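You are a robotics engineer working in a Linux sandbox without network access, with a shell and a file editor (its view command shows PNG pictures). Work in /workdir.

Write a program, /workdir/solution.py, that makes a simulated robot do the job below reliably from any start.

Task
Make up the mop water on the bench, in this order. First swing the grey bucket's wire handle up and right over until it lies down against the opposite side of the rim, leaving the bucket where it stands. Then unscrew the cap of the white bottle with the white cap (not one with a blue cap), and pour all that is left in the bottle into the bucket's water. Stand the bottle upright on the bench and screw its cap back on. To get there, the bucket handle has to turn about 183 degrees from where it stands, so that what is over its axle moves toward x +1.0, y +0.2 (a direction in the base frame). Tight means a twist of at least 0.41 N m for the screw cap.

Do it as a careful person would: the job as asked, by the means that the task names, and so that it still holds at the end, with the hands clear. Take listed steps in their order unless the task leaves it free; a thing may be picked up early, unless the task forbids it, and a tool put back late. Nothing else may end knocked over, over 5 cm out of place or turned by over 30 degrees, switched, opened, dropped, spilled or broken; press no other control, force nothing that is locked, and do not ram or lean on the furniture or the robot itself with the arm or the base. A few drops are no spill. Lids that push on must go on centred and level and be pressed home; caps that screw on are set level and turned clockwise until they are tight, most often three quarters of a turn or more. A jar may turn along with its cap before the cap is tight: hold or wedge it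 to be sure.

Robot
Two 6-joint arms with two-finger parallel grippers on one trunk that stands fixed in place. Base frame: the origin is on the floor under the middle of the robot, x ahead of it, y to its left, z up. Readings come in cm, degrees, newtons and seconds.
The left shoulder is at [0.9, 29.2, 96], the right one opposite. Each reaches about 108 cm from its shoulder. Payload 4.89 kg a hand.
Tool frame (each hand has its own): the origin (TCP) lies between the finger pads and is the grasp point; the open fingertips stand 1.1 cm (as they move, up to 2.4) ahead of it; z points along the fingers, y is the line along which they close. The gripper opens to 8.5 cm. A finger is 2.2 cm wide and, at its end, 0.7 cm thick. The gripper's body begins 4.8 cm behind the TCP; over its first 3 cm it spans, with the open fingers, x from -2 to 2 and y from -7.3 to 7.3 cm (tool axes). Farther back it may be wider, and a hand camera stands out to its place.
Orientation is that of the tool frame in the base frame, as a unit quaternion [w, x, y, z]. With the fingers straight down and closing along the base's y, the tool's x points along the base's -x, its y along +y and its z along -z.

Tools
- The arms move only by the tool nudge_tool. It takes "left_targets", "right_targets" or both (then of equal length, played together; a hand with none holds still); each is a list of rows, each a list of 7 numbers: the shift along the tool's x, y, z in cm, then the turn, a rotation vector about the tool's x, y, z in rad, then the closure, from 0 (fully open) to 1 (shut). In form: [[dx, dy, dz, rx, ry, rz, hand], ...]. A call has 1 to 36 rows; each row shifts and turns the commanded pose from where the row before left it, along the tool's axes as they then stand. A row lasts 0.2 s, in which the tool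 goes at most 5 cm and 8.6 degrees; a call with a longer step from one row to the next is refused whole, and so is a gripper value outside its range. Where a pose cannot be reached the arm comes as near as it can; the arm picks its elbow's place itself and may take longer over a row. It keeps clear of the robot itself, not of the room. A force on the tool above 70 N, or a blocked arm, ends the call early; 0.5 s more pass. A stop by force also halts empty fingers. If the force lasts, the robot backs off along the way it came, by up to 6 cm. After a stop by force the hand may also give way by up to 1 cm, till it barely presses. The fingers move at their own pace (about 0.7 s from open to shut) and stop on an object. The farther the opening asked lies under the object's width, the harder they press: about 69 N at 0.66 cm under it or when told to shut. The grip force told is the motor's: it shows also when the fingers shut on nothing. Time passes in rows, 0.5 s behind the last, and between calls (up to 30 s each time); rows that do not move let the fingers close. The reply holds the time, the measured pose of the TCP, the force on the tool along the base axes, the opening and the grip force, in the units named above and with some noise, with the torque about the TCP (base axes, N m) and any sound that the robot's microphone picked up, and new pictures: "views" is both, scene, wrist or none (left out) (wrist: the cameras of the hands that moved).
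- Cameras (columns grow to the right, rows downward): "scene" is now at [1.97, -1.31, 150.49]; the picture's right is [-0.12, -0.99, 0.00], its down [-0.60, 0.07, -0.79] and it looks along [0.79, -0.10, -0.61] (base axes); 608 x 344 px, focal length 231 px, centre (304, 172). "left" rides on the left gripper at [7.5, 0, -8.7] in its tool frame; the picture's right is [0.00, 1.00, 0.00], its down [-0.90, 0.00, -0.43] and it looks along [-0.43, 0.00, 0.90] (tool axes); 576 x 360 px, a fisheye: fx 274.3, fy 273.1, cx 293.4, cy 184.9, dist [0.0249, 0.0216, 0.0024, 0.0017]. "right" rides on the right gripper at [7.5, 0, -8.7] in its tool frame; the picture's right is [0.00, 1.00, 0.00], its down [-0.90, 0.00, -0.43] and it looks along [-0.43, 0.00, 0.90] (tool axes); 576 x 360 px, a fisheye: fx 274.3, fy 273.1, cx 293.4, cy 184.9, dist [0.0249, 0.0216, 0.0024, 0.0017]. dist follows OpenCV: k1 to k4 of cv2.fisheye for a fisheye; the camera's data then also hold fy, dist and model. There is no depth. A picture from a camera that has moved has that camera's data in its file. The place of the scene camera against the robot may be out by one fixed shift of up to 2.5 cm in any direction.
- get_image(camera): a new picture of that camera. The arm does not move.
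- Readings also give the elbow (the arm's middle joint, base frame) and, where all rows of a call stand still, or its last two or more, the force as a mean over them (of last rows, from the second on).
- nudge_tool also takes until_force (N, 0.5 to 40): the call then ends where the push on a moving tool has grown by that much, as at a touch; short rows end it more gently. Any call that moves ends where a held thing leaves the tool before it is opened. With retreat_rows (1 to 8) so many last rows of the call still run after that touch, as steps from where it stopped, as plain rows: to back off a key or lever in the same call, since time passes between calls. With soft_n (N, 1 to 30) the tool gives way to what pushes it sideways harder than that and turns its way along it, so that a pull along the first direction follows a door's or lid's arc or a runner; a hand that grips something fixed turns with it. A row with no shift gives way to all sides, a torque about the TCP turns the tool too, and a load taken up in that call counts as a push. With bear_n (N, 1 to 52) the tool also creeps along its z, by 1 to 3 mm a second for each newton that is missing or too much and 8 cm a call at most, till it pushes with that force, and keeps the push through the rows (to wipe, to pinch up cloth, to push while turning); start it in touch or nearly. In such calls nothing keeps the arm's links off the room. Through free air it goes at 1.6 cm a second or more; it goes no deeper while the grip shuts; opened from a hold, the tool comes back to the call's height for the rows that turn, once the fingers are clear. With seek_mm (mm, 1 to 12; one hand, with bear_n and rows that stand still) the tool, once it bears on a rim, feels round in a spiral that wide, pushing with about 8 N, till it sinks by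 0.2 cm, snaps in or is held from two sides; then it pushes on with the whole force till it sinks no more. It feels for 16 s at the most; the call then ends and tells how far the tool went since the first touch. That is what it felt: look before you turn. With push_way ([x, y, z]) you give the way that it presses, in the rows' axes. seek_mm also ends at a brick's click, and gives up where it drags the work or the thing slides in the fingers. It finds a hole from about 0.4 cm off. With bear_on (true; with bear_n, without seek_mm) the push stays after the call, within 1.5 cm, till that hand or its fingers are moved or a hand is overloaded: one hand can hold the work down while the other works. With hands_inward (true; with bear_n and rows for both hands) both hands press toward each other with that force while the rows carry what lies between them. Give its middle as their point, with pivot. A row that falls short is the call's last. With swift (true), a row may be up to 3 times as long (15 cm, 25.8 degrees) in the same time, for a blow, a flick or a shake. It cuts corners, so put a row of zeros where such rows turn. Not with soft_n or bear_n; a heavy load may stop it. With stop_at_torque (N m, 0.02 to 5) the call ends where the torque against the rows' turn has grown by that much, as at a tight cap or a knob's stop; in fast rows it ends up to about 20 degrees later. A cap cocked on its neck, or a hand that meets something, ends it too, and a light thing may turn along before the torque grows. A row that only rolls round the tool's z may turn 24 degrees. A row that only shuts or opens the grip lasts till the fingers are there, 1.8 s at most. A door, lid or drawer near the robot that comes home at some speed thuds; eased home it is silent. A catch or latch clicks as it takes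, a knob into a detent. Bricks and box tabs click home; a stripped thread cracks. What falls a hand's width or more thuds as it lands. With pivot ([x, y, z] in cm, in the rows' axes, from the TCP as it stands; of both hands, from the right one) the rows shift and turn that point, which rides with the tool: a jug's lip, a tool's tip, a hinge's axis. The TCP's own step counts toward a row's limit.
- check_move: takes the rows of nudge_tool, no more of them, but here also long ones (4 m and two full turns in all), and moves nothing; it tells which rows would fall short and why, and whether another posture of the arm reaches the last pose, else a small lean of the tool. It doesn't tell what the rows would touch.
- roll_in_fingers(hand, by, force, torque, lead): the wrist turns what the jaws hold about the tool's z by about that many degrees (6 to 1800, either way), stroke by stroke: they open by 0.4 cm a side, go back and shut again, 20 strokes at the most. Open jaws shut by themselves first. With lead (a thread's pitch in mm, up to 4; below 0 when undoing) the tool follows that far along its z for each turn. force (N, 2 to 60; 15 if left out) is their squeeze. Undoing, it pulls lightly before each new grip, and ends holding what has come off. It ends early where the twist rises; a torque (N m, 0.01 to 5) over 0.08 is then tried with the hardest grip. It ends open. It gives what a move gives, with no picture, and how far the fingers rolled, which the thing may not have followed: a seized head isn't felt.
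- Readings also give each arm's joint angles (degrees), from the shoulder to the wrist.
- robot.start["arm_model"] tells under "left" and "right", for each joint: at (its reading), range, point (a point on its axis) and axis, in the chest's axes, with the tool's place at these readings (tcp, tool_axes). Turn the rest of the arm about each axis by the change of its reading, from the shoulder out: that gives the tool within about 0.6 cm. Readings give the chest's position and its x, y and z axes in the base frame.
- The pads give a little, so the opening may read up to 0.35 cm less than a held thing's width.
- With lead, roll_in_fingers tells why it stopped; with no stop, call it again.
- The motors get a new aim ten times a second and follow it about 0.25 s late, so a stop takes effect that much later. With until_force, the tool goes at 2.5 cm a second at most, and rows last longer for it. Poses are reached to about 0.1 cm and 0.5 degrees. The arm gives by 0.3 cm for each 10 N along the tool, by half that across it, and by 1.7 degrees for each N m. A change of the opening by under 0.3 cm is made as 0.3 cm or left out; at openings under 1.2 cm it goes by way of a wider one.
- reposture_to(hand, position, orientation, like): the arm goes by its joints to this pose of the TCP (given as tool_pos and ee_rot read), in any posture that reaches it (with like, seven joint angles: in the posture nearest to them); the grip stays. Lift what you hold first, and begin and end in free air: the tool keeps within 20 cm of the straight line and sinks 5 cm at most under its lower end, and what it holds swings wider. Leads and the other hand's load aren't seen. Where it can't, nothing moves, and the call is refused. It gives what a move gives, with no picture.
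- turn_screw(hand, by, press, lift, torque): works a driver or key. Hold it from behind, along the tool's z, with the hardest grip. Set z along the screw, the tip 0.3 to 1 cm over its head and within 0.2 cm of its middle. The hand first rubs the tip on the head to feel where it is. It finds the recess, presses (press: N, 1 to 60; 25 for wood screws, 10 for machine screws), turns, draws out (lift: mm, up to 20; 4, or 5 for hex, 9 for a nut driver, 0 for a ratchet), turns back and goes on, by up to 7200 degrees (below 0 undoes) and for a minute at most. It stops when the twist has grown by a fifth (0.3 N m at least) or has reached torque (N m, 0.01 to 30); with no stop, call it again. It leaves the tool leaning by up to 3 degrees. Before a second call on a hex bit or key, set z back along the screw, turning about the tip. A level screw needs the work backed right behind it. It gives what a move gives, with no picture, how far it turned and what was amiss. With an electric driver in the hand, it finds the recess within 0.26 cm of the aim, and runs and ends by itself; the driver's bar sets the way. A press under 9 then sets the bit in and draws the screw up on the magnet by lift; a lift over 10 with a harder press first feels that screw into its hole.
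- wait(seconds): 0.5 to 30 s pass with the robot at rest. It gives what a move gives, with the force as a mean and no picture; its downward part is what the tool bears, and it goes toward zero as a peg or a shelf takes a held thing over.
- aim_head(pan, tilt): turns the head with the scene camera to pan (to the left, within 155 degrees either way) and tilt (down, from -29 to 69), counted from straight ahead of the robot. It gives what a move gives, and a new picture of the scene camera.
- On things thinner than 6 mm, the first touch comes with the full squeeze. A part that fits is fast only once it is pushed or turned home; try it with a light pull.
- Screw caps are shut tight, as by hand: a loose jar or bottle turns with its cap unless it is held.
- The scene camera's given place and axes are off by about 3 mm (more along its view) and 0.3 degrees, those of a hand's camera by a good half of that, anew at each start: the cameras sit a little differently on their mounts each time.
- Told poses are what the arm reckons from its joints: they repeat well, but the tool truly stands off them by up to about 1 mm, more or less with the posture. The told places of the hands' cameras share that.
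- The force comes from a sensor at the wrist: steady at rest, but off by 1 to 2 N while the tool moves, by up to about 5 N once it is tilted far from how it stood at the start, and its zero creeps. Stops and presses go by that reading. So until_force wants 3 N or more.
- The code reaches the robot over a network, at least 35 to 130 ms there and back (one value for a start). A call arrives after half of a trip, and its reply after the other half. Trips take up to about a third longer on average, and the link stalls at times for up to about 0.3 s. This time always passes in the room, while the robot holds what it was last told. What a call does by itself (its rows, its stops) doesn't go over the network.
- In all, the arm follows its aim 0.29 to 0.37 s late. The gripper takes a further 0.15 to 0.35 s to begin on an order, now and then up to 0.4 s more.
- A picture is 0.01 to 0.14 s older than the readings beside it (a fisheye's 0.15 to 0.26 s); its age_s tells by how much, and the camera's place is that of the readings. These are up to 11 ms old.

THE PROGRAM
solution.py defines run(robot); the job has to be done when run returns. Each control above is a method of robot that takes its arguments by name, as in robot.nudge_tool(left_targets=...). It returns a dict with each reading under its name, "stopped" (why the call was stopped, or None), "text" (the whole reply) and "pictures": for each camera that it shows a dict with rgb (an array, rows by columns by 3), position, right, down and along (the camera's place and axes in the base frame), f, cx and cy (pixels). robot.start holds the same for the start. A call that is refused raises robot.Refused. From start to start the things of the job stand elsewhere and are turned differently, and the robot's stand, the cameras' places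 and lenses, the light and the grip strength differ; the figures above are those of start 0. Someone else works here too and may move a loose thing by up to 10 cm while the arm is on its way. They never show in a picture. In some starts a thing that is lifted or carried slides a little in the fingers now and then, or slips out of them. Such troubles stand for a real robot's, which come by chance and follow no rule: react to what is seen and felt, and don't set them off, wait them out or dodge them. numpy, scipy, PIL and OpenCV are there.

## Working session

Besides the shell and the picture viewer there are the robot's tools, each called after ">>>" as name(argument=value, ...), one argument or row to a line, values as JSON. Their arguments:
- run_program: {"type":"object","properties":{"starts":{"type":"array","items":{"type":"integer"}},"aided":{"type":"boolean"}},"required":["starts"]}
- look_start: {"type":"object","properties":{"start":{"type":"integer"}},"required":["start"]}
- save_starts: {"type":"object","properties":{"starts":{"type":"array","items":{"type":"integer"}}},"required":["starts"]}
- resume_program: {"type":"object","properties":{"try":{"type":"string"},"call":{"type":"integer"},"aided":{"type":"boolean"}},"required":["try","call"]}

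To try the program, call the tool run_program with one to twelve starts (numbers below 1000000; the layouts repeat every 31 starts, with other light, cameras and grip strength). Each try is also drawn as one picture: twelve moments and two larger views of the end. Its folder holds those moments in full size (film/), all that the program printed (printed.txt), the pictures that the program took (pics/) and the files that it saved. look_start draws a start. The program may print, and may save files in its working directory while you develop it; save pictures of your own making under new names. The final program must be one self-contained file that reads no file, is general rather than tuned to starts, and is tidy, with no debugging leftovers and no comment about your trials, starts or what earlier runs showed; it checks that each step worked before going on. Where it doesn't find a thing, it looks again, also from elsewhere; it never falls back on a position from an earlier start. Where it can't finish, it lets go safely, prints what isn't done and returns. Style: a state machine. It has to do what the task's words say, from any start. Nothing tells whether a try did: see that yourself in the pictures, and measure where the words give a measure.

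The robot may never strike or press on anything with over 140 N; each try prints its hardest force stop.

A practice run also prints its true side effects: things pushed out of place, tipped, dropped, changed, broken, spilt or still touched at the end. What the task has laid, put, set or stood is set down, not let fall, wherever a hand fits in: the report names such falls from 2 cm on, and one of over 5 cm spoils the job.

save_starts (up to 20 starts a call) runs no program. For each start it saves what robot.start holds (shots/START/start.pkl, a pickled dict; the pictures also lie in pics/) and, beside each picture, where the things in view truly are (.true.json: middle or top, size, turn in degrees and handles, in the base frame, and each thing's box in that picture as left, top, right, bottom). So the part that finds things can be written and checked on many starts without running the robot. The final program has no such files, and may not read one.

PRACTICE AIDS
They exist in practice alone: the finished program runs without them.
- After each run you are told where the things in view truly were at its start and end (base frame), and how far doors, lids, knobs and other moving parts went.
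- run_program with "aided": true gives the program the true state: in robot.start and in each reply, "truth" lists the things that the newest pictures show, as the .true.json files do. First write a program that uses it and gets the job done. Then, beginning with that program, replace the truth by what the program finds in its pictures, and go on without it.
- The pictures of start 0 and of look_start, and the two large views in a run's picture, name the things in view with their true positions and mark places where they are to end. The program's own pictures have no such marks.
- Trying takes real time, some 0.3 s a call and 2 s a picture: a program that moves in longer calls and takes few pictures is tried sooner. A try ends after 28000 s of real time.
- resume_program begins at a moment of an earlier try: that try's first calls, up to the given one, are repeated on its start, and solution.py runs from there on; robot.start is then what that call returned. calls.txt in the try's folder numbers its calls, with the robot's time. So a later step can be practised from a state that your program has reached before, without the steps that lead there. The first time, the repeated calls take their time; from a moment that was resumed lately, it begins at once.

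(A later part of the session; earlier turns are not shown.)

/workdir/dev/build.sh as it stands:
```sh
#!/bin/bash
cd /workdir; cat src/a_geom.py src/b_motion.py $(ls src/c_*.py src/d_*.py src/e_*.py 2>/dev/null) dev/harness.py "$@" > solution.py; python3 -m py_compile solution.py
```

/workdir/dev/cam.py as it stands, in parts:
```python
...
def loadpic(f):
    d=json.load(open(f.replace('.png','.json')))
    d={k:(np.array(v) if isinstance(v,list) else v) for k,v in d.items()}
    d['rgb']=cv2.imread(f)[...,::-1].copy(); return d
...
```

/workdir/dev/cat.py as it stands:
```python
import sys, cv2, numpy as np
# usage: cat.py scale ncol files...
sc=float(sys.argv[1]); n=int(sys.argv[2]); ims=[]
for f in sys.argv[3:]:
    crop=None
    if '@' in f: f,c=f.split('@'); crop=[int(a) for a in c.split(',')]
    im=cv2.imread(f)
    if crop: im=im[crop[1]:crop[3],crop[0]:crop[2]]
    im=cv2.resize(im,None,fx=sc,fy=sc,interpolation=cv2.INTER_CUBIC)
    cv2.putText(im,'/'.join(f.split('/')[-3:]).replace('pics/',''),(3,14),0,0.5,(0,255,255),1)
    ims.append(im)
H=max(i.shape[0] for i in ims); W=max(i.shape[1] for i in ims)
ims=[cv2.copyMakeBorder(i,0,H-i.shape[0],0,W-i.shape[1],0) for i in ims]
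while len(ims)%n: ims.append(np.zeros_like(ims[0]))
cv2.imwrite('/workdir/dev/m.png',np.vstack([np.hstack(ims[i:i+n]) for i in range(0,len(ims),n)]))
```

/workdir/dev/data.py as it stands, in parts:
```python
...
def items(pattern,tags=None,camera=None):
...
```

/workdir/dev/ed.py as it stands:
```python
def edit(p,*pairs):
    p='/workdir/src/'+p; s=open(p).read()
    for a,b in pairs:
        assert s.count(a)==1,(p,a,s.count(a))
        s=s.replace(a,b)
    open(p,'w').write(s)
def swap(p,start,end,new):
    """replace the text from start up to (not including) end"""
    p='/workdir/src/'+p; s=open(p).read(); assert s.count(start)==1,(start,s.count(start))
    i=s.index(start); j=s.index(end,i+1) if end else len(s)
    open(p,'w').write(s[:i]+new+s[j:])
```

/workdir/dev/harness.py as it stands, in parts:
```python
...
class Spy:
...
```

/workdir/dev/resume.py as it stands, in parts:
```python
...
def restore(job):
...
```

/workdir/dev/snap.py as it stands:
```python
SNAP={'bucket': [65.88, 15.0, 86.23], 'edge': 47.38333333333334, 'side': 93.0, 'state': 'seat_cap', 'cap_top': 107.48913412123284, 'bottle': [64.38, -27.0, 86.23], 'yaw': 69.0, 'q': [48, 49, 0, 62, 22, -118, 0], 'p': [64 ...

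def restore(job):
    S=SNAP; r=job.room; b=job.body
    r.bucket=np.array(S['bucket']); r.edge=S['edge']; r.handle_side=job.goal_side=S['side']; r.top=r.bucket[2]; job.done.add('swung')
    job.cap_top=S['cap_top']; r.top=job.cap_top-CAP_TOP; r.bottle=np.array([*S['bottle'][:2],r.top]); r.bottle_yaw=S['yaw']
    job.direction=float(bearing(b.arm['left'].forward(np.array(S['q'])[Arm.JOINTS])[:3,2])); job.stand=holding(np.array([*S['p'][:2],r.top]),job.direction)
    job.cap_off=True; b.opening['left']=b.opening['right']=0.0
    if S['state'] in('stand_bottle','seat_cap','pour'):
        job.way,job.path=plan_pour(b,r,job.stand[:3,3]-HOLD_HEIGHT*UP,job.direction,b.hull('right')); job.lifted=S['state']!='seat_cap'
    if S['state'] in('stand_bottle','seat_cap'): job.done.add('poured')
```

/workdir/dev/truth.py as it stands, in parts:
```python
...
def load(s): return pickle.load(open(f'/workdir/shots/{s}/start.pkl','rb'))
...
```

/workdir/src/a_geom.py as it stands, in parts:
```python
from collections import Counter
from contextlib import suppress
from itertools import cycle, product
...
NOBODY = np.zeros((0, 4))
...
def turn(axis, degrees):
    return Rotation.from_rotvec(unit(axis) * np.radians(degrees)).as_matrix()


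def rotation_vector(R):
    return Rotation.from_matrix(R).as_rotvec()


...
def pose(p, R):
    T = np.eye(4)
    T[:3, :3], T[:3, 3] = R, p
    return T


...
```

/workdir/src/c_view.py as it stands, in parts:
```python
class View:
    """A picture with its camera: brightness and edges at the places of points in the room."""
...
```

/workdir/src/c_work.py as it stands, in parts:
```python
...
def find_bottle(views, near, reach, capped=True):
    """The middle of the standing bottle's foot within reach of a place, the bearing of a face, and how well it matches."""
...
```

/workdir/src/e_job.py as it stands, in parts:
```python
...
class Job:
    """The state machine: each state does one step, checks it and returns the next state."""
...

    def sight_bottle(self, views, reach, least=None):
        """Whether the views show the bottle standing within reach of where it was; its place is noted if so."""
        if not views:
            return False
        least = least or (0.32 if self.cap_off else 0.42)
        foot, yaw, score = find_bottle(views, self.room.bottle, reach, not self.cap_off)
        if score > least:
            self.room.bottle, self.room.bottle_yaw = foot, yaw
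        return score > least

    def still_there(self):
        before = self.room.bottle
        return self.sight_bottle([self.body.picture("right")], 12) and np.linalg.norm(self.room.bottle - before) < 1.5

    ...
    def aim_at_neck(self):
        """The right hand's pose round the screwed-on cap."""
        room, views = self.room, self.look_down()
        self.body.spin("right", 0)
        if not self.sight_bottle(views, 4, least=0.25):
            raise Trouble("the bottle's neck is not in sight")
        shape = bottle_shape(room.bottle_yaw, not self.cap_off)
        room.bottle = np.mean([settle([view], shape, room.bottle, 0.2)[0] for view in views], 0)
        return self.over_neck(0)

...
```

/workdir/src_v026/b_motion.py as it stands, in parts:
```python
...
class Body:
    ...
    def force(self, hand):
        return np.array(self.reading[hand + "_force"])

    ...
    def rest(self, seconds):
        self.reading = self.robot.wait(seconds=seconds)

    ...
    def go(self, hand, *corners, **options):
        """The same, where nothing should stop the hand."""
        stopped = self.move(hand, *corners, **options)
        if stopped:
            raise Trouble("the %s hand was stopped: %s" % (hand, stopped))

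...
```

View /workdir/dev/m.png

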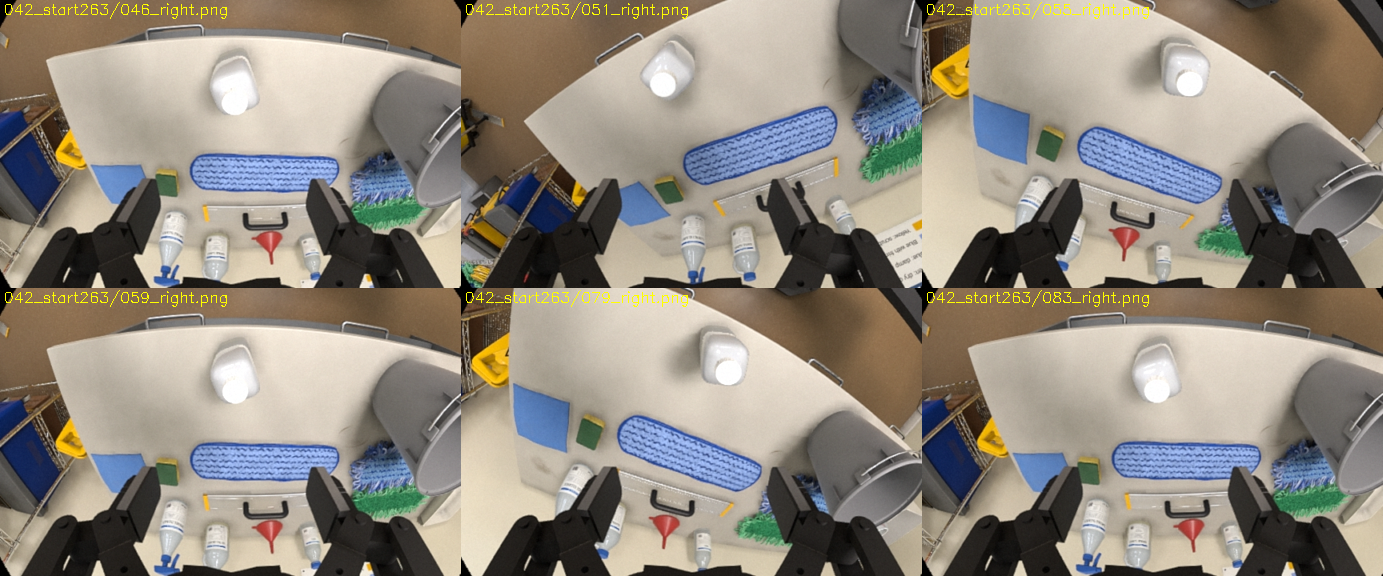

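```bash
cd /workdir/dev; cat > sc.py <<'EOF'
import sys,re,glob,numpy as np
from collections import defaultdict
S=defaultdict(list)
for d in sorted(glob.glob('/workdir/runs/0[234]*')):
    if d.split('/')[-1][:3] not in('024','025','026','039','042'): continue
    tag=''
    for l in open(d+'/printed.txt'):
        if l.startswith('====='): tag=l[6:].strip()
        m=re.search(r'> find_bottle .*float64\(([^)]*)\)\)',l)
        if m: S[tag].append(float(m[1]))
        m=re.search(r'> (find_bucket|find_held_bottle|find_handle|settle 1) .*float64\(([^)]*)\)\)',l)
        if m: S[m[1]].append(float(m[2]))
for k,v in S.items(): print(k,len(v),np.round(np.sort(v)[:9],2),'median',round(np.median(v),2))
EOF
python3 sc.py
cat > fp.py <<'EOF'
import sys,re; sys.path.insert(0,'/workdir/dev')
exec(''.join(open('/workdir/src/'+f).read() for f in ('a_geom.py','c_view.py','c_work.py')))
from data import items; from cam import loadpic
import glob
for d in sorted(glob.glob('/workdir/runs/042*')+glob.glob('/workdir/runs/039*')):
    run=d.split('/')[-1]; t=open(d+'/printed.txt').read().split('===== find_bottle')[1]
    foot=np.array(eval(re.findall(r'find_bottle \(array\((\[[^]]*\])',t)[0]))
    v=[View(loadpic(items(run,['find_bottle'],'right')[0]['file']),NOBODY)]
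    sv=[View(loadpic(e['file']),NOBODY) for e in items(run,['survey'])[:2]]
    o=[]
    for vs in (v,sv):
        f=[find_bottle(vs,foot+[dx,dy,0],7) for dx,dy in ((20,-15),(20,0),(20,15),(32,-15),(32,0),(32,15),(0,-15),(0,15))]
        b=max(f,key=lambda x:x[2]); o.append((round(b[2],2),np.round(b[0][:2]-foot[:2]).tolist()))
    print(run[-3:],o,'moved',round(max(find_bottle(v,foot+[dx,dy,0],0.8)[2] for dx,dy in ((3,0),(0,3),(-3,0),(0,-3),(5,5),(-5,5))),2))
EOF
timeout 550 python3 fp.py
```

```text
find_bucket 120 [0.54 0.54 0.54 0.55 0.55 0.55 0.55 0.55 0.55] median 0.59
survey 120 [0.36 0.42 0.45 0.45 0.45 0.46 0.47 0.47 0.48] median 0.61
find_handle 243 [0.   0.   0.   0.02 0.03 0.04 0.05 0.05 0.05] median 0.46
settle 1 60 [0.42 0.42 0.42 0.43 0.43 0.43 0.44 0.46 0.46] median 0.5
find_bottle 63 [0.36 0.39 0.39 0.46 0.5  0.52 0.54 0.55 0.61] median 0.7
shift_bottle 98 [0.54 0.56 0.57 0.58 0.58 0.59 0.59 0.59 0.59] median 0.65
hold_bottle 60 [0.63 0.64 0.66 0.66 0.68 0.68 0.68 0.68 0.68] median 0.71
unscrew_cap 61 [0.39 0.48 0.5  0.52 0.53 0.53 0.54 0.54 0.55] median 0.62
find_held_bottle 182 [0.19 0.19 0.2  0.2  0.2  0.22 0.22 0.23 0.23] median 0.28
seat_cap 58 [0.32 0.33 0.34 0.37 0.38 0.38 0.38 0.38 0.39] median 0.44
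finish 57 [0.54 0.55 0.56 0.57 0.58 0.61 0.63 0.64 0.64] median 0.69
search_bottle 3 [0.53 0.56 0.59] median 0.56
250 [(np.float64(0.09), [15.0, -19.0]), (np.float64(0.03), [33.0, -5.0])] moved 0.38
251 [(np.float64(0.1), [14.0, -12.0]), (np.float64(0.0), [-1.0, -20.0])] moved 0.27
252 [(np.float64(0.06), [32.0, -7.0]), (np.float64(0.0), [29.0, -6.0])] moved 0.26
253 [(np.float64(0.09), [15.0, -13.0]), (np.float64(0.01), [39.0, -1.0])] moved 0.4
254 [(np.float64(0.09), [39.0, -13.0]), (np.float64(0.02), [34.0, -15.0])] moved 0.31
255 [(np.float64(0.12), [16.0, -12.0]), (np.float64(-0.02), [4.0, -13.0])] moved 0.37
256 [(np.float64(0.22), [23.0, 13.0]), (np.float64(0.03), [6.0, 19.0])] moved 0.03
257 [(np.float64(0.04), [24.0, -6.0]), (np.float64(0.07), [2.0, -15.0])] moved 0.04
258 [(np.float64(0.13), [32.0, -18.0]), (np.float64(0.01), [7.0, 22.0])] moved 0.34
259 [(np.float64(0.26), [19.0, 12.0]), (np.float64(0.01), [29.0, -0.0])] moved 0.3
260 [(np.float64(0.25), [15.0, -19.0]), (np.float64(0.1), [-3.0, 21.0])] moved 0.29
261 [(np.float64(0.31), [13.0, -15.0]), (np.float64(-0.02), [-1.0, 21.0])] moved 0.39
262 [(np.float64(0.12), [16.0, -21.0]), (np.float64(-0.02), [15.0, 5.0])] moved 0.39
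263 [(np.float64(0.23), [21.0, -13.0]), (np.float64(-0.02), [20.0, 16.0])] moved 0.14
264 [(np.float64(0.16), [34.0, 18.0]), (np.float64(-0.0), [29.0, 5.0])] moved 0.09
265 [(np.float64(0.08), [15.0, -13.0]), (np.float64(0.04), [39.0, -5.0])] moved 0.41
266 [(np.float64(0.28), [15.0, -20.0]), (np.float64(-0.03), [15.0, 20.0])] moved 0.35
267 [(np.float64(0.11), [28.0, 15.0]), (np.float64(0.06), [6.0, -7.0])] moved 0.1
268 [(np.float64(0.25), [20.0, 12.0]), (np.float64(0.04), [4.0, 7.0])] moved 0.06
269 [(np.float64(0.19), [25.0, 15.0]), (np.float64(0.11), [-1.0, -12.0])] moved 0.29
270 [(np.float64(0.24), [22.0, 13.0]), (np.float64(0.02), [35.0, -1.0])] moved 0.05
271 [(np.float64(0.13), [15.0, 18.0]), (np.float64(0.04), [-1.0, 19.0])] moved 0.28
272 [(np.float64(0.19), [31.0, -17.0]), (np.float64(0.05), [40.0, 3.0])] moved 0.27
273 [(np.float64(0.19), [26.0, 14.0]), (np.float64(-0.0), [31.0, -10.0])] moved 0.37
```

```bash
cd /workdir/dev && python3 - <<'EOF'
from ed import *
f='e_job.py'
swap(f,'    def sight_bottle(','    def still_there(','''    def sight_bottle(self, views, reach, slack=1.0):
        """Whether the views show the bottle standing within reach of where it was; its place is noted if so.
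        A faint match counts only within slack of that place."""
        if not views:
            return False
        room = self.room
        foot, yaw, score = find_bottle(views, room.bottle, reach, not self.cap_off)
        least = 0.25 if np.linalg.norm(foot - room.bottle) < slack else 0.32 if self.cap_off else 0.42
        if score > least:
            room.bottle, room.bottle_yaw = foot, yaw
        return score > least

''')
edit(f,('self.sight_bottle(views, 4, least=0.25)','self.sight_bottle(views, 4, slack=4)'))
edit('a_geom.py',('from collections import Counter\n','''"""Make up the mop water: swing the bucket's handle over, open the white bottle, pour it out and close it again.

The things are found by fitting their known shapes to the edges in the hand cameras' pictures. One finger lifts the
handle and the other lets it down. The left hand holds and tips the bottle, the right one works its cap.

The parts, in order: geometry and the arm's model, motion, seeing, planning, and the state machine (Job).
"""
from collections import Counter
'''))
EOF
cd /workdir; dev/build.sh dev/a2.py; python3 -m pyflakes <(cat src/*.py) 2>&1 | head; awk 'length>125' src/*.py | wc -l
```

```text
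python3.13: No module named pyflakes
12
```

>>> run_program(
  starts=[274,275,276,277,278,279,280,294,1001,1013,2017,3023],
)

```text
start 274: the program ran to its end; ended at 368 s after 141 calls; force stops 0; side effects: none; picture: runs/043_start274/film.png
truly, at the start (base frame, cm): bucket handle middle [53.3, 5.3, 109.8], turned to 93.0 degrees (shut 93.0, open -93.0); neutral cleaner bottle middle [64.9, -29.7, 96.6], turned -135.0 degrees; bucket middle [57.9, 17.8, 99.2], turned -20.0 degrees; pad bench top top [87.3, 10.0, 86.0], turned -90.0 degrees; screw cap middle [64.9, -29.7, 106.6], turned -135.0 degrees
truly, at the end (base frame, cm): bucket handle middle [62.5, 30.2, 109.8], turned to -93.0 degrees (shut 93.0, open -93.0); neutral cleaner bottle middle [59.4, -26.0, 96.6], turned -102.0 degrees; bucket middle [57.9, 17.8, 99.2], turned -20.0 degrees; pad bench top top [87.3, 10.0, 86.0], turned -90.0 degrees
truly, parts that move: bucket handle turns from 93 (shut) to -93 (open) degrees: 93 at the start, -93 to 93 on the way, -93 at the end; brush drawer slides from 0 (shut) to 400 (open) mm: 0 at the start, 0 to 0 on the way, 0 at the end; trigger turns from 0 (shut) to 20 (open) degrees: -0 at the start, -0 to -0 on the way, -0 at the end; glove drawer slides from 0 (shut) to 400 (open) mm: 0 at the start, 0 to 0 on the way, 0 at the end

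start 275: the program ran to its end; ended at 347 s after 130 calls; force stops 0; side effects: none; picture: runs/043_start275/film.png
truly, at the start (base frame, cm): bucket handle middle [63.5, -8.8, 109.8], turned to 93.0 degrees (shut 93.0, open -93.0); neutral cleaner bottle middle [64.4, -17.8, 96.6], turned 36.0 degrees; bucket middle [63.2, 4.5, 99.2], turned 1.0 degrees; screw cap middle [64.4, -17.8, 106.6], turned 36.0 degrees
truly, at the end (base frame, cm): bucket handle middle [63.0, 17.7, 109.8], turned to -93.0 degrees (shut 93.0, open -93.0); neutral cleaner bottle middle [61.7, -33.6, 96.6], turned 73.0 degrees; bucket middle [63.2, 4.5, 99.2], turned 1.0 degrees; pad bench top top [92.3, 10.0, 86.0], turned -90.0 degrees
truly, parts that move: bucket handle turns from 93 (shut) to -93 (open) degrees: 93 at the start, -93 to 93 on the way, -93 at the end; brush drawer slides from 0 (shut) to 400 (open) mm: 0 at the start, 0 to 0 on the way, 0 at the end; glove drawer slides from 0 (shut) to 400 (open) mm: 0 at the start, 0 to 0 on the way, 0 at the end

start 276: the program ran to its end; ended at 364 s after 140 calls; force stops 0; side effects: none; picture: runs/043_start276/film.png
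truly, at the start (base frame, cm): bucket handle middle [66.0, 1.7, 109.8], turned to 93.0 degrees (shut 93.0, open -93.0); neutral cleaner bottle middle [74.9, -32.1, 96.6], turned 149.0 degrees; bucket middle [66.0, 15.0, 99.2], turned 0.0 degrees; pad bench top top [92.3, 10.0, 86.0], turned -90.0 degrees
truly, at the end (base frame, cm): bucket handle middle [66.0, 28.3, 109.8], turned to -93.0 degrees (shut 93.0, open -93.0); neutral cleaner bottle middle [64.2, -28.6, 96.6], turned 156.0 degrees; bucket middle [66.0, 15.0, 99.2], turned 0.0 degrees; pad bench top top [92.3, 10.0, 86.0], turned -90.0 degrees
truly, parts that move: bucket handle turns from 93 (shut) to -93 (open) degrees: 93 at the start, -93 to 93 on the way, -93 at the end; brush drawer slides from 0 (shut) to 400 (open) mm: 0 at the start, 0 to 0 on the way, 0 at the end; trigger turns from 0 (shut) to 20 (open) degrees: -0 at the start, -0 to -0 on the way, -0 at the end; glove drawer slides from 0 (shut) to 400 (open) mm: 0 at the start, 0 to 0 on the way, 0 at the end

start 277: the program ran to its end; ended at 367 s after 134 calls; force stops 0; side effects: none; picture: runs/043_start277/film.png
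truly, at the start (base frame, cm): bucket handle middle [68.9, 9.3, 109.8], turned to 93.0 degrees (shut 93.0, open -93.0); neutral cleaner bottle middle [79.6, -17.0, 96.6], turned -137.0 degrees; bucket middle [66.8, 22.4, 99.2], turned 9.0 degrees; pad bench top top [97.3, 10.0, 86.0], turned -90.0 degrees
truly, at the end (base frame, cm): bucket handle middle [64.7, 35.5, 109.8], turned to -93.0 degrees (shut 93.0, open -93.0); neutral cleaner bottle middle [68.9, -17.7, 96.6], turned -114.0 degrees; bucket middle [66.8, 22.4, 99.2], turned 9.0 degrees; pad bench top top [97.3, 10.0, 86.0], turned -90.0 degrees
truly, parts that move: bucket handle turns from 93 (shut) to -93 (open) degrees: 93 at the start, -93 to 93 on the way, -93 at the end; brush drawer slides from 0 (shut) to 400 (open) mm: 0 at the start, 0 to 0 on the way, 0 at the end; glove drawer slides from 0 (shut) to 400 (open) mm: 0 at the start, 0 to 0 on the way, 0 at the end

start 278: the program ran to its end; ended at 365 s after 125 calls; force stops 0; side effects: none; picture: runs/043_start278/film.png
truly, at the start (base frame, cm): bucket handle middle [60.3, 9.3, 109.8], turned to 93.0 degrees (shut 93.0, open -93.0); neutral cleaner bottle middle [58.0, -16.2, 96.6], turned -17.0 degrees; bucket middle [60.6, 22.6, 99.2], turned -1.0 degrees; pad bench top top [92.3, 15.0, 86.0], turned -90.0 degrees; screw cap middle [58.0, -16.2, 106.6], turned -17.0 degrees
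truly, at the end (base frame, cm): bucket handle middle [60.9, 35.9, 109.8], turned to -93.0 degrees (shut 93.0, open -93.0); neutral cleaner bottle middle [57.4, -16.4, 96.6], turned -9.0 degrees; bucket middle [60.6, 22.6, 99.2], turned -1.0 degrees; pad bench top top [92.3, 15.0, 86.0], turned -90.0 degrees
truly, parts that move: bucket handle turns from 93 (shut) to -93 (open) degrees: 93 at the start, -93 to 93 on the way, -93 at the end; brush drawer slides from 0 (shut) to 400 (open) mm: 0 at the start, 0 to 0 on the way, 0 at the end; glove drawer slides from 0 (shut) to 400 (open) mm: 0 at the start, 0 to 0 on the way, 0 at the end

start 279: the program ran to its end; ended at 382 s after 143 calls; force stops 0; side effects: none; picture: runs/043_start279/film.png
truly, at the start (base frame, cm): bucket handle middle [49.3, 4.0, 109.8], turned to 93.0 degrees (shut 93.0, open -93.0); neutral cleaner bottle middle [70.7, -19.2, 96.6], turned 169.0 degrees; bucket middle [62.3, 6.6, 99.2], turned -79.0 degrees
truly, at the end (base frame, cm): neutral cleaner bottle middle [64.6, -35.1, 96.6], turned 153.0 degrees; bucket middle [62.3, 6.6, 99.2], turned -79.0 degrees; pad bench top top [92.3, 10.0, 86.0], turned -90.0 degrees
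truly, parts that move: bucket handle turns from 93 (shut) to -93 (open) degrees: 93 at the start, -93 to 93 on the way, -93 at the end; brush drawer slides from 0 (shut) to 400 (open) mm: 0 at the start, 0 to 0 on the way, 0 at the end; glove drawer slides from 0 (shut) to 400 (open) mm: 0 at the start, 0 to 0 on the way, 0 at the end

start 280: the program ran to its end; ended at 380 s after 139 calls; force stops 0; side effects: none; picture: runs/043_start280/film.png
truly, at the start (base frame, cm): bucket handle middle [66.0, 1.7, 109.8], turned to 93.0 degrees (shut 93.0, open -93.0); neutral cleaner bottle middle [67.4, -20.1, 96.6], turned -167.0 degrees; bucket middle [66.0, 15.0, 99.2], turned 0.0 degrees; screw cap middle [67.4, -20.1, 106.6], turned -167.0 degrees
truly, at the end (base frame, cm): bucket handle middle [66.0, 28.2, 109.8], turned to -93.0 degrees (shut 93.0, open -93.0); neutral cleaner bottle middle [64.4, -22.8, 96.6], turned 158.0 degrees; bucket middle [66.0, 14.9, 99.2], turned 0.0 degrees; pad bench top top [92.3, 10.0, 86.0], turned -90.0 degrees
truly, parts that move: bucket handle turns from 93 (shut) to -93 (open) degrees: 93 at the start, -93 to 93 on the way, -93 at the end; brush drawer slides from 0 (shut) to 400 (open) mm: 0 at the start, 0 to 0 on the way, 0 at the end; glove drawer slides from 0 (shut) to 400 (open) mm: 0 at the start, 0 to 0 on the way, 0 at the end

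start 294: the program ran to its end; ended at 397 s after 146 calls; force stops 0; side effects: none; picture: runs/043_start294/film.png
truly, at the start (base frame, cm): bucket handle middle [75.2, 15.6, 109.8], turned to 93.0 degrees (shut 93.0, open -93.0); neutral cleaner bottle middle [55.0, -28.9, 96.6], turned -160.0 degrees; bucket middle [62.3, 18.7, 99.2], turned 77.0 degrees; pad bench top top [92.3, 10.0, 86.0], turned -90.0 degrees; screw cap middle [55.0, -28.9, 106.6], turned -160.0 degrees
truly, at the end (base frame, cm): bucket handle middle [49.5, 21.9, 109.8], turned to -93.0 degrees (shut 93.0, open -93.0); neutral cleaner bottle middle [64.2, -25.1, 96.6], turned 169.0 degrees; bucket middle [62.4, 18.8, 99.2], turned 76.0 degrees; pad bench top top [92.3, 10.0, 86.0], turned -90.0 degrees
truly, parts that move: bucket handle turns from 93 (shut) to -93 (open) degrees: 93 at the start, -93 to 93 on the way, -93 at the end; brush drawer slides from 0 (shut) to 400 (open) mm: 0 at the start, 0 to 0 on the way, 0 at the end; glove drawer slides from 0 (shut) to 400 (open) mm: 0 at the start, 0 to 0 on the way, 0 at the end

start 1001: the program ran to its end; ended at 527 s after 207 calls; force stops 0; side effects: none; picture: runs/043_start1001/film.png
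truly, at the start (base frame, cm): bucket handle middle [67.1, 9.1, 109.8], turned to 93.0 degrees (shut 93.0, open -93.0); neutral cleaner bottle middle [79.2, -27.9, 96.6], turned -172.0 degrees; bucket middle [69.5, 22.1, 99.2], turned -10.0 degrees; pad bench top top [97.3, 10.0, 86.0], turned -90.0 degrees
truly, at the end (base frame, cm): bucket handle middle [71.9, 35.1, 109.8], turned to -93.0 degrees (shut 93.0, open -93.0); neutral cleaner bottle middle [68.6, -22.6, 96.6], turned -119.0 degrees; bucket middle [69.5, 22.1, 99.2], turned -10.0 degrees; pad bench top top [97.3, 10.0, 86.0], turned -90.0 degrees
truly, parts that move: bucket handle turns from 93 (shut) to -93 (open) degrees: 93 at the start, -93 to 93 on the way, -93 at the end; brush drawer slides from 0 (shut) to 400 (open) mm: 0 at the start, 0 to 0 on the way, 0 at the end; trigger turns from 0 (shut) to 20 (open) degrees: -0 at the start, -0 to -0 on the way, -0 at the end; glove drawer slides from 0 (shut) to 400 (open) mm: 0 at the start, 0 to 0 on the way, 0 at the end

start 1013: the program ran to its end; ended at 378 s after 134 calls; force stops 0; side effects: none; picture: runs/043_start1013/film.png
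truly, at the start (base frame, cm): bucket handle middle [71.0, 6.7, 109.8], turned to 93.0 degrees (shut 93.0, open -93.0); neutral cleaner bottle middle [69.6, -29.8, 96.6], turned 141.0 degrees; bucket middle [71.0, 20.0, 99.2], turned 0.0 degrees; pad bench top top [97.3, 15.0, 86.0], turned -90.0 degrees
truly, at the end (base frame, cm): bucket handle middle [71.0, 33.3, 109.8], turned to -93.0 degrees (shut 93.0, open -93.0); neutral cleaner bottle middle [69.6, -23.9, 96.6], turned 162.0 degrees; bucket middle [71.0, 20.0, 99.2], turned 0.0 degrees; pad bench top top [97.3, 15.0, 86.0], turned -90.0 degrees
truly, parts that move: bucket handle turns from 93 (shut) to -93 (open) degrees: 93 at the start, -93 to 93 on the way, -93 at the end; brush drawer slides from 0 (shut) to 400 (open) mm: 0 at the start, 0 to 0 on the way, 0 at the end; glove drawer slides from 0 (shut) to 400 (open) mm: 0 at the start, 0 to 0 on the way, 0 at the end

start 2017: the program ran to its end; ended at 370 s after 140 calls; force stops 0; side effects: none; picture: runs/043_start2017/film.png
truly, at the start (base frame, cm): bucket handle middle [58.5, 10.5, 109.8], turned to 93.0 degrees (shut 93.0, open -93.0); neutral cleaner bottle middle [71.0, -25.0, 96.6], turned 10.0 degrees; bucket middle [63.0, 23.0, 99.2], turned -20.0 degrees; pad bench top top [92.3, 15.0, 86.0], turned -90.0 degrees
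truly, at the end (base frame, cm): bucket handle middle [67.5, 35.5, 109.8], turned to -93.0 degrees (shut 93.0, open -93.0); neutral cleaner bottle middle [65.1, -20.6, 96.6], turned -22.0 degrees; bucket middle [63.0, 23.0, 99.2], turned -20.0 degrees; pad bench top top [92.3, 15.0, 86.0], turned -90.0 degrees
truly, parts that move: bucket handle turns from 93 (shut) to -93 (open) degrees: 93 at the start, -93 to 93 on the way, -93 at the end; brush drawer slides from 0 (shut) to 400 (open) mm: 0 at the start, 0 to 0 on the way, 0 at the end; trigger turns from 0 (shut) to 20 (open) degrees: -0 at the start, -0 to -0 on the way, -0 at the end; glove drawer slides from 0 (shut) to 400 (open) mm: 0 at the start, 0 to 0 on the way, 0 at the end

start 3023: the program ran to its end; ended at 393 s after 144 calls; force stops 0; side effects: none; picture: runs/043_start3023/film.png
truly, at the start (base frame, cm): bucket handle middle [55.5, -1.5, 109.8], turned to 93.0 degrees (shut 93.0, open -93.0); neutral cleaner bottle middle [65.3, -23.6, 96.6], turned 54.0 degrees; bucket middle [67.6, 3.9, 99.2], turned -66.0 degrees; screw cap middle [65.3, -23.6, 106.6], turned 54.0 degrees
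truly, at the end (base frame, cm): neutral cleaner bottle middle [66.2, -36.2, 96.6], turned 81.0 degrees; bucket middle [67.6, 3.9, 99.2], turned -66.0 degrees; pad bench top top [97.3, 15.0, 86.0], turned -90.0 degrees
truly, parts that move: bucket handle turns from 93 (shut) to -93 (open) degrees: 93 at the start, -93 to 93 on the way, -93 at the end; brush drawer slides from 0 (shut) to 400 (open) mm: 0 at the start, 0 to 0 on the way, 0 at the end; glove drawer slides from 0 (shut) to 400 (open) mm: 0 at the start, 0 to 0 on the way, 0 at the end
```

```bash
cd /workdir; python3 dev/key.py '043*' | sed "s/\['seat_c: in row 10  it sank and bears again,'\]/sank/"
```

```text
043_start1001 shift {'find_bottle': 3, 'hold_bottle': 2, 'recover': 1, 'search_bottle': 2} felt [107.53, 87.78, 107.5] roll ['-331.0', '277.0'] dw 1.0 held [89.8, 117.3] seek 1 ['stand_: thud', 'stand_: in row 23  the held thing left the ', 'seat_c: in row 10  it sank and bears again,'] ['stand_bottle: the left hand was stopped: stopped in row 23 (left hand): the held thing left the tool; the comm', 'The mop water is made up.']
043_start1013 shift  felt [107.39, 107.42] roll ['-331.0', '275.0'] dw 1.9 held [90.0, 117.6, 90.0] seek 0  OK
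043_start2017 shift  felt [107.53, 107.54] roll ['-331.0', '273.0'] dw 1.4 held [89.8, 117.8, 90.1] seek 1 sank OK
043_start274 shift  felt [107.59, 107.61] roll ['-331.0', '281.0'] dw 0.7 held [88.4, 88.4, 117.5, 89.7] seek 0  OK
043_start275 shift  felt [107.54, 107.58] roll ['-331.0', '279.0'] dw 1.2 held [89.6, 117.2, 89.8] seek 0  OK
043_start276 shift  felt [107.53, 107.53] roll ['-331.0', '280.0'] dw 1.1 held [90.1, 117.7, 90.2] seek 1 sank OK
043_start277 shift  felt [107.55, 107.54] roll ['-331.0', '276.0'] dw 1.2 held [90.3, 117.3, 90.0] seek 0  OK
043_start278   felt [107.49, 107.5] roll ['-331.0', '276.0'] dw 0.8 held [89.8, 117.4, 90.5] seek 1  OK
043_start279 shift  felt [107.51, 107.53] roll ['-331.0', '279.0'] dw 2.3 held [90.1, 117.4, 89.9] seek 1 sank OK
043_start280 shift  felt [107.49, 107.49] roll ['-331.0', '276.0'] dw 1.4 held [89.9, 117.7, 90.1] seek 1  OK
043_start294 shift  felt [107.51, 107.53] roll ['-331.0', '280.0'] dw 1.5 held [87.7, 87.7, 115.2, 90.5] seek 0  OK
043_start3023 shift  felt [107.52, 107.59] roll ['-331.0', '280.0'] dw 1.3 held [90.1, 117.6, 90.1] seek 1  OK
```

```bash
cd /workdir; sed -n '/===== lift_bottle/,/===== seat_cap/p' runs/043_start294/printed.txt | grep -v 'get_i\|wait' | cut -c1-135 | sed 's/T=\[[^]]*\]//; s/q=\[.*//; s/nudge//'; echo; sed -n '/===== stand_bottle/,/===== park/p' runs/043_start1001/printed.txt | grep -v 'get_i\|wait' | cut -c1-135 | sed 's/T=\[[^]]*\]//; s/q=\[.*//; s/nudge//'; grep -A3 'the held thing' runs/043_start1001/printed.txt | head -1 | cut -c130-500
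```

```text
===== lift_bottle
   #79   t=211.2 Rx9 p=[64.61,-25.25,118.13] F=[0.0,0.0,0.2]  w=3.35 g=75.7 
   #80   t=214.4 Lx8 p=[64.39,-25.24,102.88] F=[-1.7,-7.6,-7.6]  w=6.76 g=72.3 
   #81   t=217.5 Lx12 p=[51.57,-14.13,102.85] F=[-1.2,-7.8,-7.5]  w=6.76 g=72.8 
  > find_held_bottle (array([ 51.36, -14.07,  87.74]), np.float64(0.2856010442786752))
  > find_held_bottle (array([ 51.63, -14.12,  87.65]), np.float64(0.27337012318978976))
   #86  {'until_force': 5} t=222.3 Lx11 p=[51.56,-14.18,101.17] F=[-1.5,-7.3,-5.0]  w=6.76 g=73.3 
   #87   t=223.7 Lx1 p=[51.56,-14.18,101.17] F=[-1.7,-7.3,-5.7]  w=8.53 g=0.1 
   #88   t=225.0 Lx3 p=[51.62,-14.08,98.87] F=[-1.7,-7.2,-5.5]  w=8.53 g=0.1 
   #89   t=226.5 Lx1 p=[51.61,-14.09,98.87] F=[-2.1,-7.6,-5.2]  w=6.73 g=52.9 
   #90   t=229.6 Lx9 p=[51.64,-14.07,102.83] F=[-1.9,-7.4,-7.9]  w=6.73 g=73.0 
   #91   t=235.6 Lx26 p=[61.99,20.23,130.43] F=[-1.3,-8.3,-8.3]  w=6.63 g=67.1 
===== pour
   #93   t=245.6 Lx36 p=[65.26,25.83,123.96] F=[-1.2,-7.9,-7.7]  w=6.63 g=66.6 
   #94   t=250.3 Lx20 p=[62.01,20.21,125.98] F=[-1.3,-7.9,-7.2]  w=6.63 g=45.4 
   #98   t=264.4 Lx28 p=[61.97,20.19,130.48] F=[-1.4,-8.0,-6.9]  w=6.63 g=44.8 
===== stand_bottle
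  > find_held_bottle (array([ 61.89,  20.07, 115.16]), np.float64(0.24143976819864008))
   #102   t=273.4 Lx24 p=[51.62,-14.21,108.37] F=[-1.6,-7.4,-6.0]  w=6.63 g=44.6 
   #103  {'until_force': 8} t=282.1 Lx20 p=[64.44,-25.38,105.38] F=[-1.7,-7.4,-6.5]  w=6.63 g=44.9 
  > find_held_bottle (array([ 63.65, -25.01,  90.49]), np.float64(0.257111682929383))
   #106  {'until_force': 5} t=287.7 Lx20 p=[64.45,-25.41,100.9] F=[-1.0,-7.4,-4.8]  w=6.63 g=44.5 
   #107   t=289.0 Lx1 p=[64.44,-25.4,100.9] F=[-1.3,-7.5,-5.5]  w=8.53 g=0.1 
   #108   t=290.4 Lx3 p=[63.62,-24.94,98.86] F=[-1.6,-7.9,-5.4]  w=8.53 g=0.1 
   #109   t=292.6 Lx1 p=[63.61,-24.94,98.87] F=[-1.5,-8.1,-5.5]  w=6.63 g=45.6 
===== seat_cap

===== stand_bottle
  > find_held_bottle (array([ 68.66,  23.68, 117.31]), np.float64(0.29275057540440613))
   #90   t=237.3 Lx23 p=[60.9,-8.13,109.64] F=[1.9,-2.4,2.5]  w=5.96 g=0.0 
stand_bottle: the left hand was stopped: stopped in row 23 (left hand): the held thing left the tool; the commanded pose is now the mea
===== recover
   #94   t=238.6 Lx1 p=[60.9,-8.13,109.6] F=[1.9,-2.7,2.4]  w=8.51 g=0.1 
   #95  {'until_force': 15} t=243.3 Lx9 p=[51.56,-4.62,109.57] F=[2.3,-2.8,2.4]  w=8.51 g=0.1 
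   #96   t=244.2 Lx1 p=[51.58,-4.62,109.56] F=[2.3,-2.5,2.3]  w=8.51 g=0.0 
   #97   t=252.3 Lx36 p=[38.79,41.1,153.22] F=[2.6,-3.0,4.8]  w=8.51 g=0.2 
   #98   t=256.9 Lx19 p=[34.79,58.77,130.23] F=[1.6,-2.2,3.0]  w=8.51 g=0.1 
===== search_bottle
   #99   t=258.0 Lx2 p=[34.8,58.75,130.23] F=[1.6,-2.6,3.2]  w=8.51 g=0.0 
   #100   t=260.1 Rx7 p=[61.84,-3.97,127.65] F=[-0.2,0.6,-0.2]  w=3.36 g=69.7 
   #103   t=263.5 Rx8 p=[61.88,-12.4,127.65] F=[0.5,1.1,0.3]  w=3.36 g=70.0 
  > find_bottle (array([81.96, -0.97, 86.03]), np.float64(84.0), np.float64(0.12302644389881853))
  > find_fallen_bottle (array([ 63.41, -23.55,  86.03]), 284, np.float64(0.31687889160230964))
===== park_cap
stopped in row 23 (left hand): the held thing left the tool; the commanded pose is now the measured one || heard: thud
```

View /workdir/runs/043_start1001/film.png

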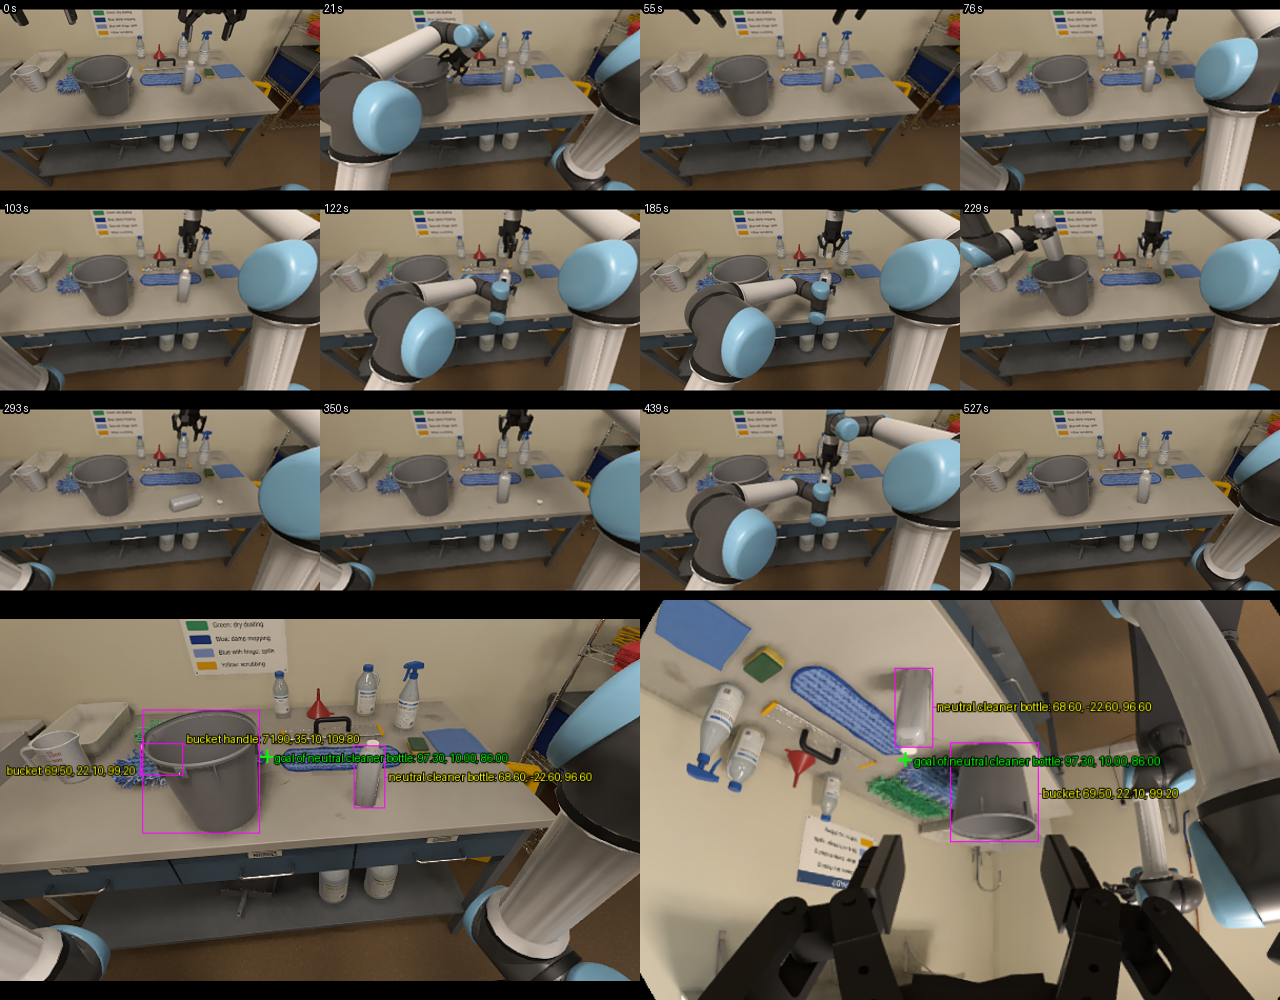

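```bash
cd /workdir; python3 - <<'EOF'
import ast,re,glob,pickle
s=''.join(open(f).read() for f in sorted(glob.glob('src/*.py'))); t=ast.parse(s)
names=[n.name for n in ast.walk(t) if isinstance(n,(ast.FunctionDef,ast.ClassDef))]+[x.id for n in t.body if isinstance(n,ast.Assign) for x in n.targets]
print('unused',[n for n in set(names) if len(re.findall(r'\b'+n+r'\b',s))<2 and n not in('run','__init__')])
for f in ast.walk(t):
    if isinstance(f,ast.FunctionDef):
        st={n.id for n in ast.walk(f) if isinstance(n,ast.Name) and isinstance(n.ctx,ast.Store)}|{a.arg for a in f.args.args}
        ld={n.id for n in ast.walk(f) if isinstance(n,ast.Name) and isinstance(n.ctx,ast.Load)}
        u=st-ld-{'self','_'}
        if u: print(f.name,u)
print([ (i+1,len(l)) for i,l in enumerate(s.split('\n')) if len(l)>125])
L=pickle.load(open(sorted(glob.glob('runs/035*/log.pkl'))[0],'rb')); print(L[-1]['truth'].get('neutral cleaner bottle'))
EOF
for s in 039_start259 042_start272 043_start279; do sed -n '/===== pour/,/===== stand/p' runs/$s/printed.txt | grep -o 'wait.* t=[0-9.]* Lx0 p=[^ ]* F=[^ ]*' | sed 's/Lx0 p=[^ ]*//' | awk '{printf "%s %s | ",$(NF-1),$NF}'; echo; done
```

```text
unused []
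rim_shape {'place', 'view'}
plan_swing {'openings'}
station {'left'}
[(556, 126), (633, 139), (666, 135), (667, 135), (704, 127), (853, 126), (868, 128), (914, 134), (1038, 126), (1138, 131), (1188, 130), (1193, 128)]
{'name': 'neutral cleaner bottle', 'centre': [58.8, -21.8, 96.6], 'size': [6.8, 6.8, 21.2], 'yaw': 168.0, 'tilt': 1, 'foot_top_z': [86.0, 107.3]}
t=186.5 F=[0.8,0.6,-1.7] | t=201.8 F=[0.0,1.5,-0.3] | t=204.4 F=[0.1,1.5,-0.4] | t=207.1 F=[0.2,1.6,-0.6] | t=215.7 F=[0.5,1.8,-1.3] | 
t=205.8 F=[1.2,-1.1,-3.3] | t=221.2 F=[1.0,-1.0,-1.5] | t=223.8 F=[1.3,-1.0,-1.8] | t=226.4 F=[1.5,-0.9,-1.6] | t=234.9 F=[1.7,-1.0,-0.6] | 
t=216.8 F=[-2.1,2.7,2.1] | t=232.0 F=[-2.5,3.1,4.2] | t=234.5 F=[-2.4,3.2,4.2] | t=237.1 F=[-2.5,3.1,4.1] | t=245.4 F=[-2.1,3.2,4.4] | 
```

```bash
cd /workdir; cat > dev/e15.py <<'EOF'
def run(robot):
    r=Spy(robot,verbose=False); j=Job(r); restore(j); b=j.body; b.opening['left']=5.9
    def w(m,n=3):
        v=[]
        for _ in range(n): b.rest(2); v.append(round(float(b.force('left')[2]),2))
        print(m,b.reading['t'],v)
    def pic(): r.get_image(camera='left')
    w('full')
    for a,z in ((1,29),(29,35),(35,41),(41,49),(49,57)):
        b.go('left',*j.path[a:z],step=4.9,angle=8.4); pic()
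    w('tipped'); pic()
    b.go('left',*j.path[-3::-2],step=4.9,angle=8.4); w('after one',4)
    b.go('left',*j.path[1:],step=4.9,angle=8.4); pic()
    T=j.path[-1]; s=np.sign(rotation_vector(j.path[-2][:3,:3].T@T[:3,:3])[2])
    b.go('left',pose(T[:3,3],T[:3,:3]@turn([0,0,1],14*s))); pic(); b.rest(20); b.go('left',T)
    b.go('left',*j.path[-3::-2],step=4.9,angle=8.4); w('after two',4)
EOF
python3 dev/resume.py 042_start272 pour dev/e15.py
```

```text
call 79
```

>>> resume_program(
  try="042_start272",
  call=79,
)

```text
start 272: the program ran to its end; ended at 306 s after 34 calls; force stops 0; side effects: flask neutral is still touched; flask neutral/cap is still touched; picture: runs/044_start272/film.png
truly, at the start (base frame, cm): bucket handle middle [57.6, 9.3, 109.8], turned to 93.0 degrees (shut 93.0, open -93.0); neutral cleaner bottle middle [63.4, -25.5, 96.6], turned 121.0 degrees; bucket middle [61.5, 22.0, 99.2], turned -17.0 degrees; pad bench top top [92.3, 10.0, 86.0], turned -90.0 degrees; screw cap middle [63.4, -25.5, 106.6], turned 121.0 degrees
truly, at the end (base frame, cm): bucket handle middle [65.4, 34.7, 109.8], turned to -93.0 degrees (shut 93.0, open -93.0); neutral cleaner bottle middle [61.6, 23.3, 128.1], turned 132.0 degrees; bucket middle [61.5, 22.0, 99.2], turned -17.0 degrees; pad bench top top [92.3, 10.0, 86.0], turned -90.0 degrees; screw cap middle [64.8, -21.5, 116.6], turned -20.0 degrees; damp mop pad middle [88.0, -19.0, 86.5], its own corners [[81.9, 0.9, 86.5], [80.6, -38.5, 86.5], [94.1, -38.9, 86.5], [95.4, 0.4, 86.5]], 100% lying open
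truly, parts that move: bucket handle turns from 93 (shut) to -93 (open) degrees: 93 at the start, -93 to 93 on the way, -93 at the end; brush drawer slides from 0 (shut) to 400 (open) mm: 0 at the start, 0 to 0 on the way, 0 at the end; glove drawer slides from 0 (shut) to 400 (open) mm: 0 at the start, 0 to 0 on the way, 0 at the end
full 211.8 [-2.6, -3.1, -3.0]
tipped 236.2 [-0.3, 0.0, -0.1]
after one 253.2 [-0.3, -0.1, 0.0, 0.3]
after two 305.9 [0.4, 0.3, 0.7, 0.2]
```

```bash
cd /workdir; cat runs/044_start272/printed.txt | grep -v '^ *$' | cut -c1-150; cd dev; python3 cat.py 0.62 4 $(ls ../runs/044_start272/pics/*_left.png | grep -v /000_ | tail -8)
```

```text
full 211.8 [-2.6, -3.1, -3.0]
tipped 236.2 [-0.3, 0.0, -0.1]
after one 253.2 [-0.3, -0.1, 0.0, 0.3]
after two 305.9 [0.4, 0.3, 0.7, 0.2]
```

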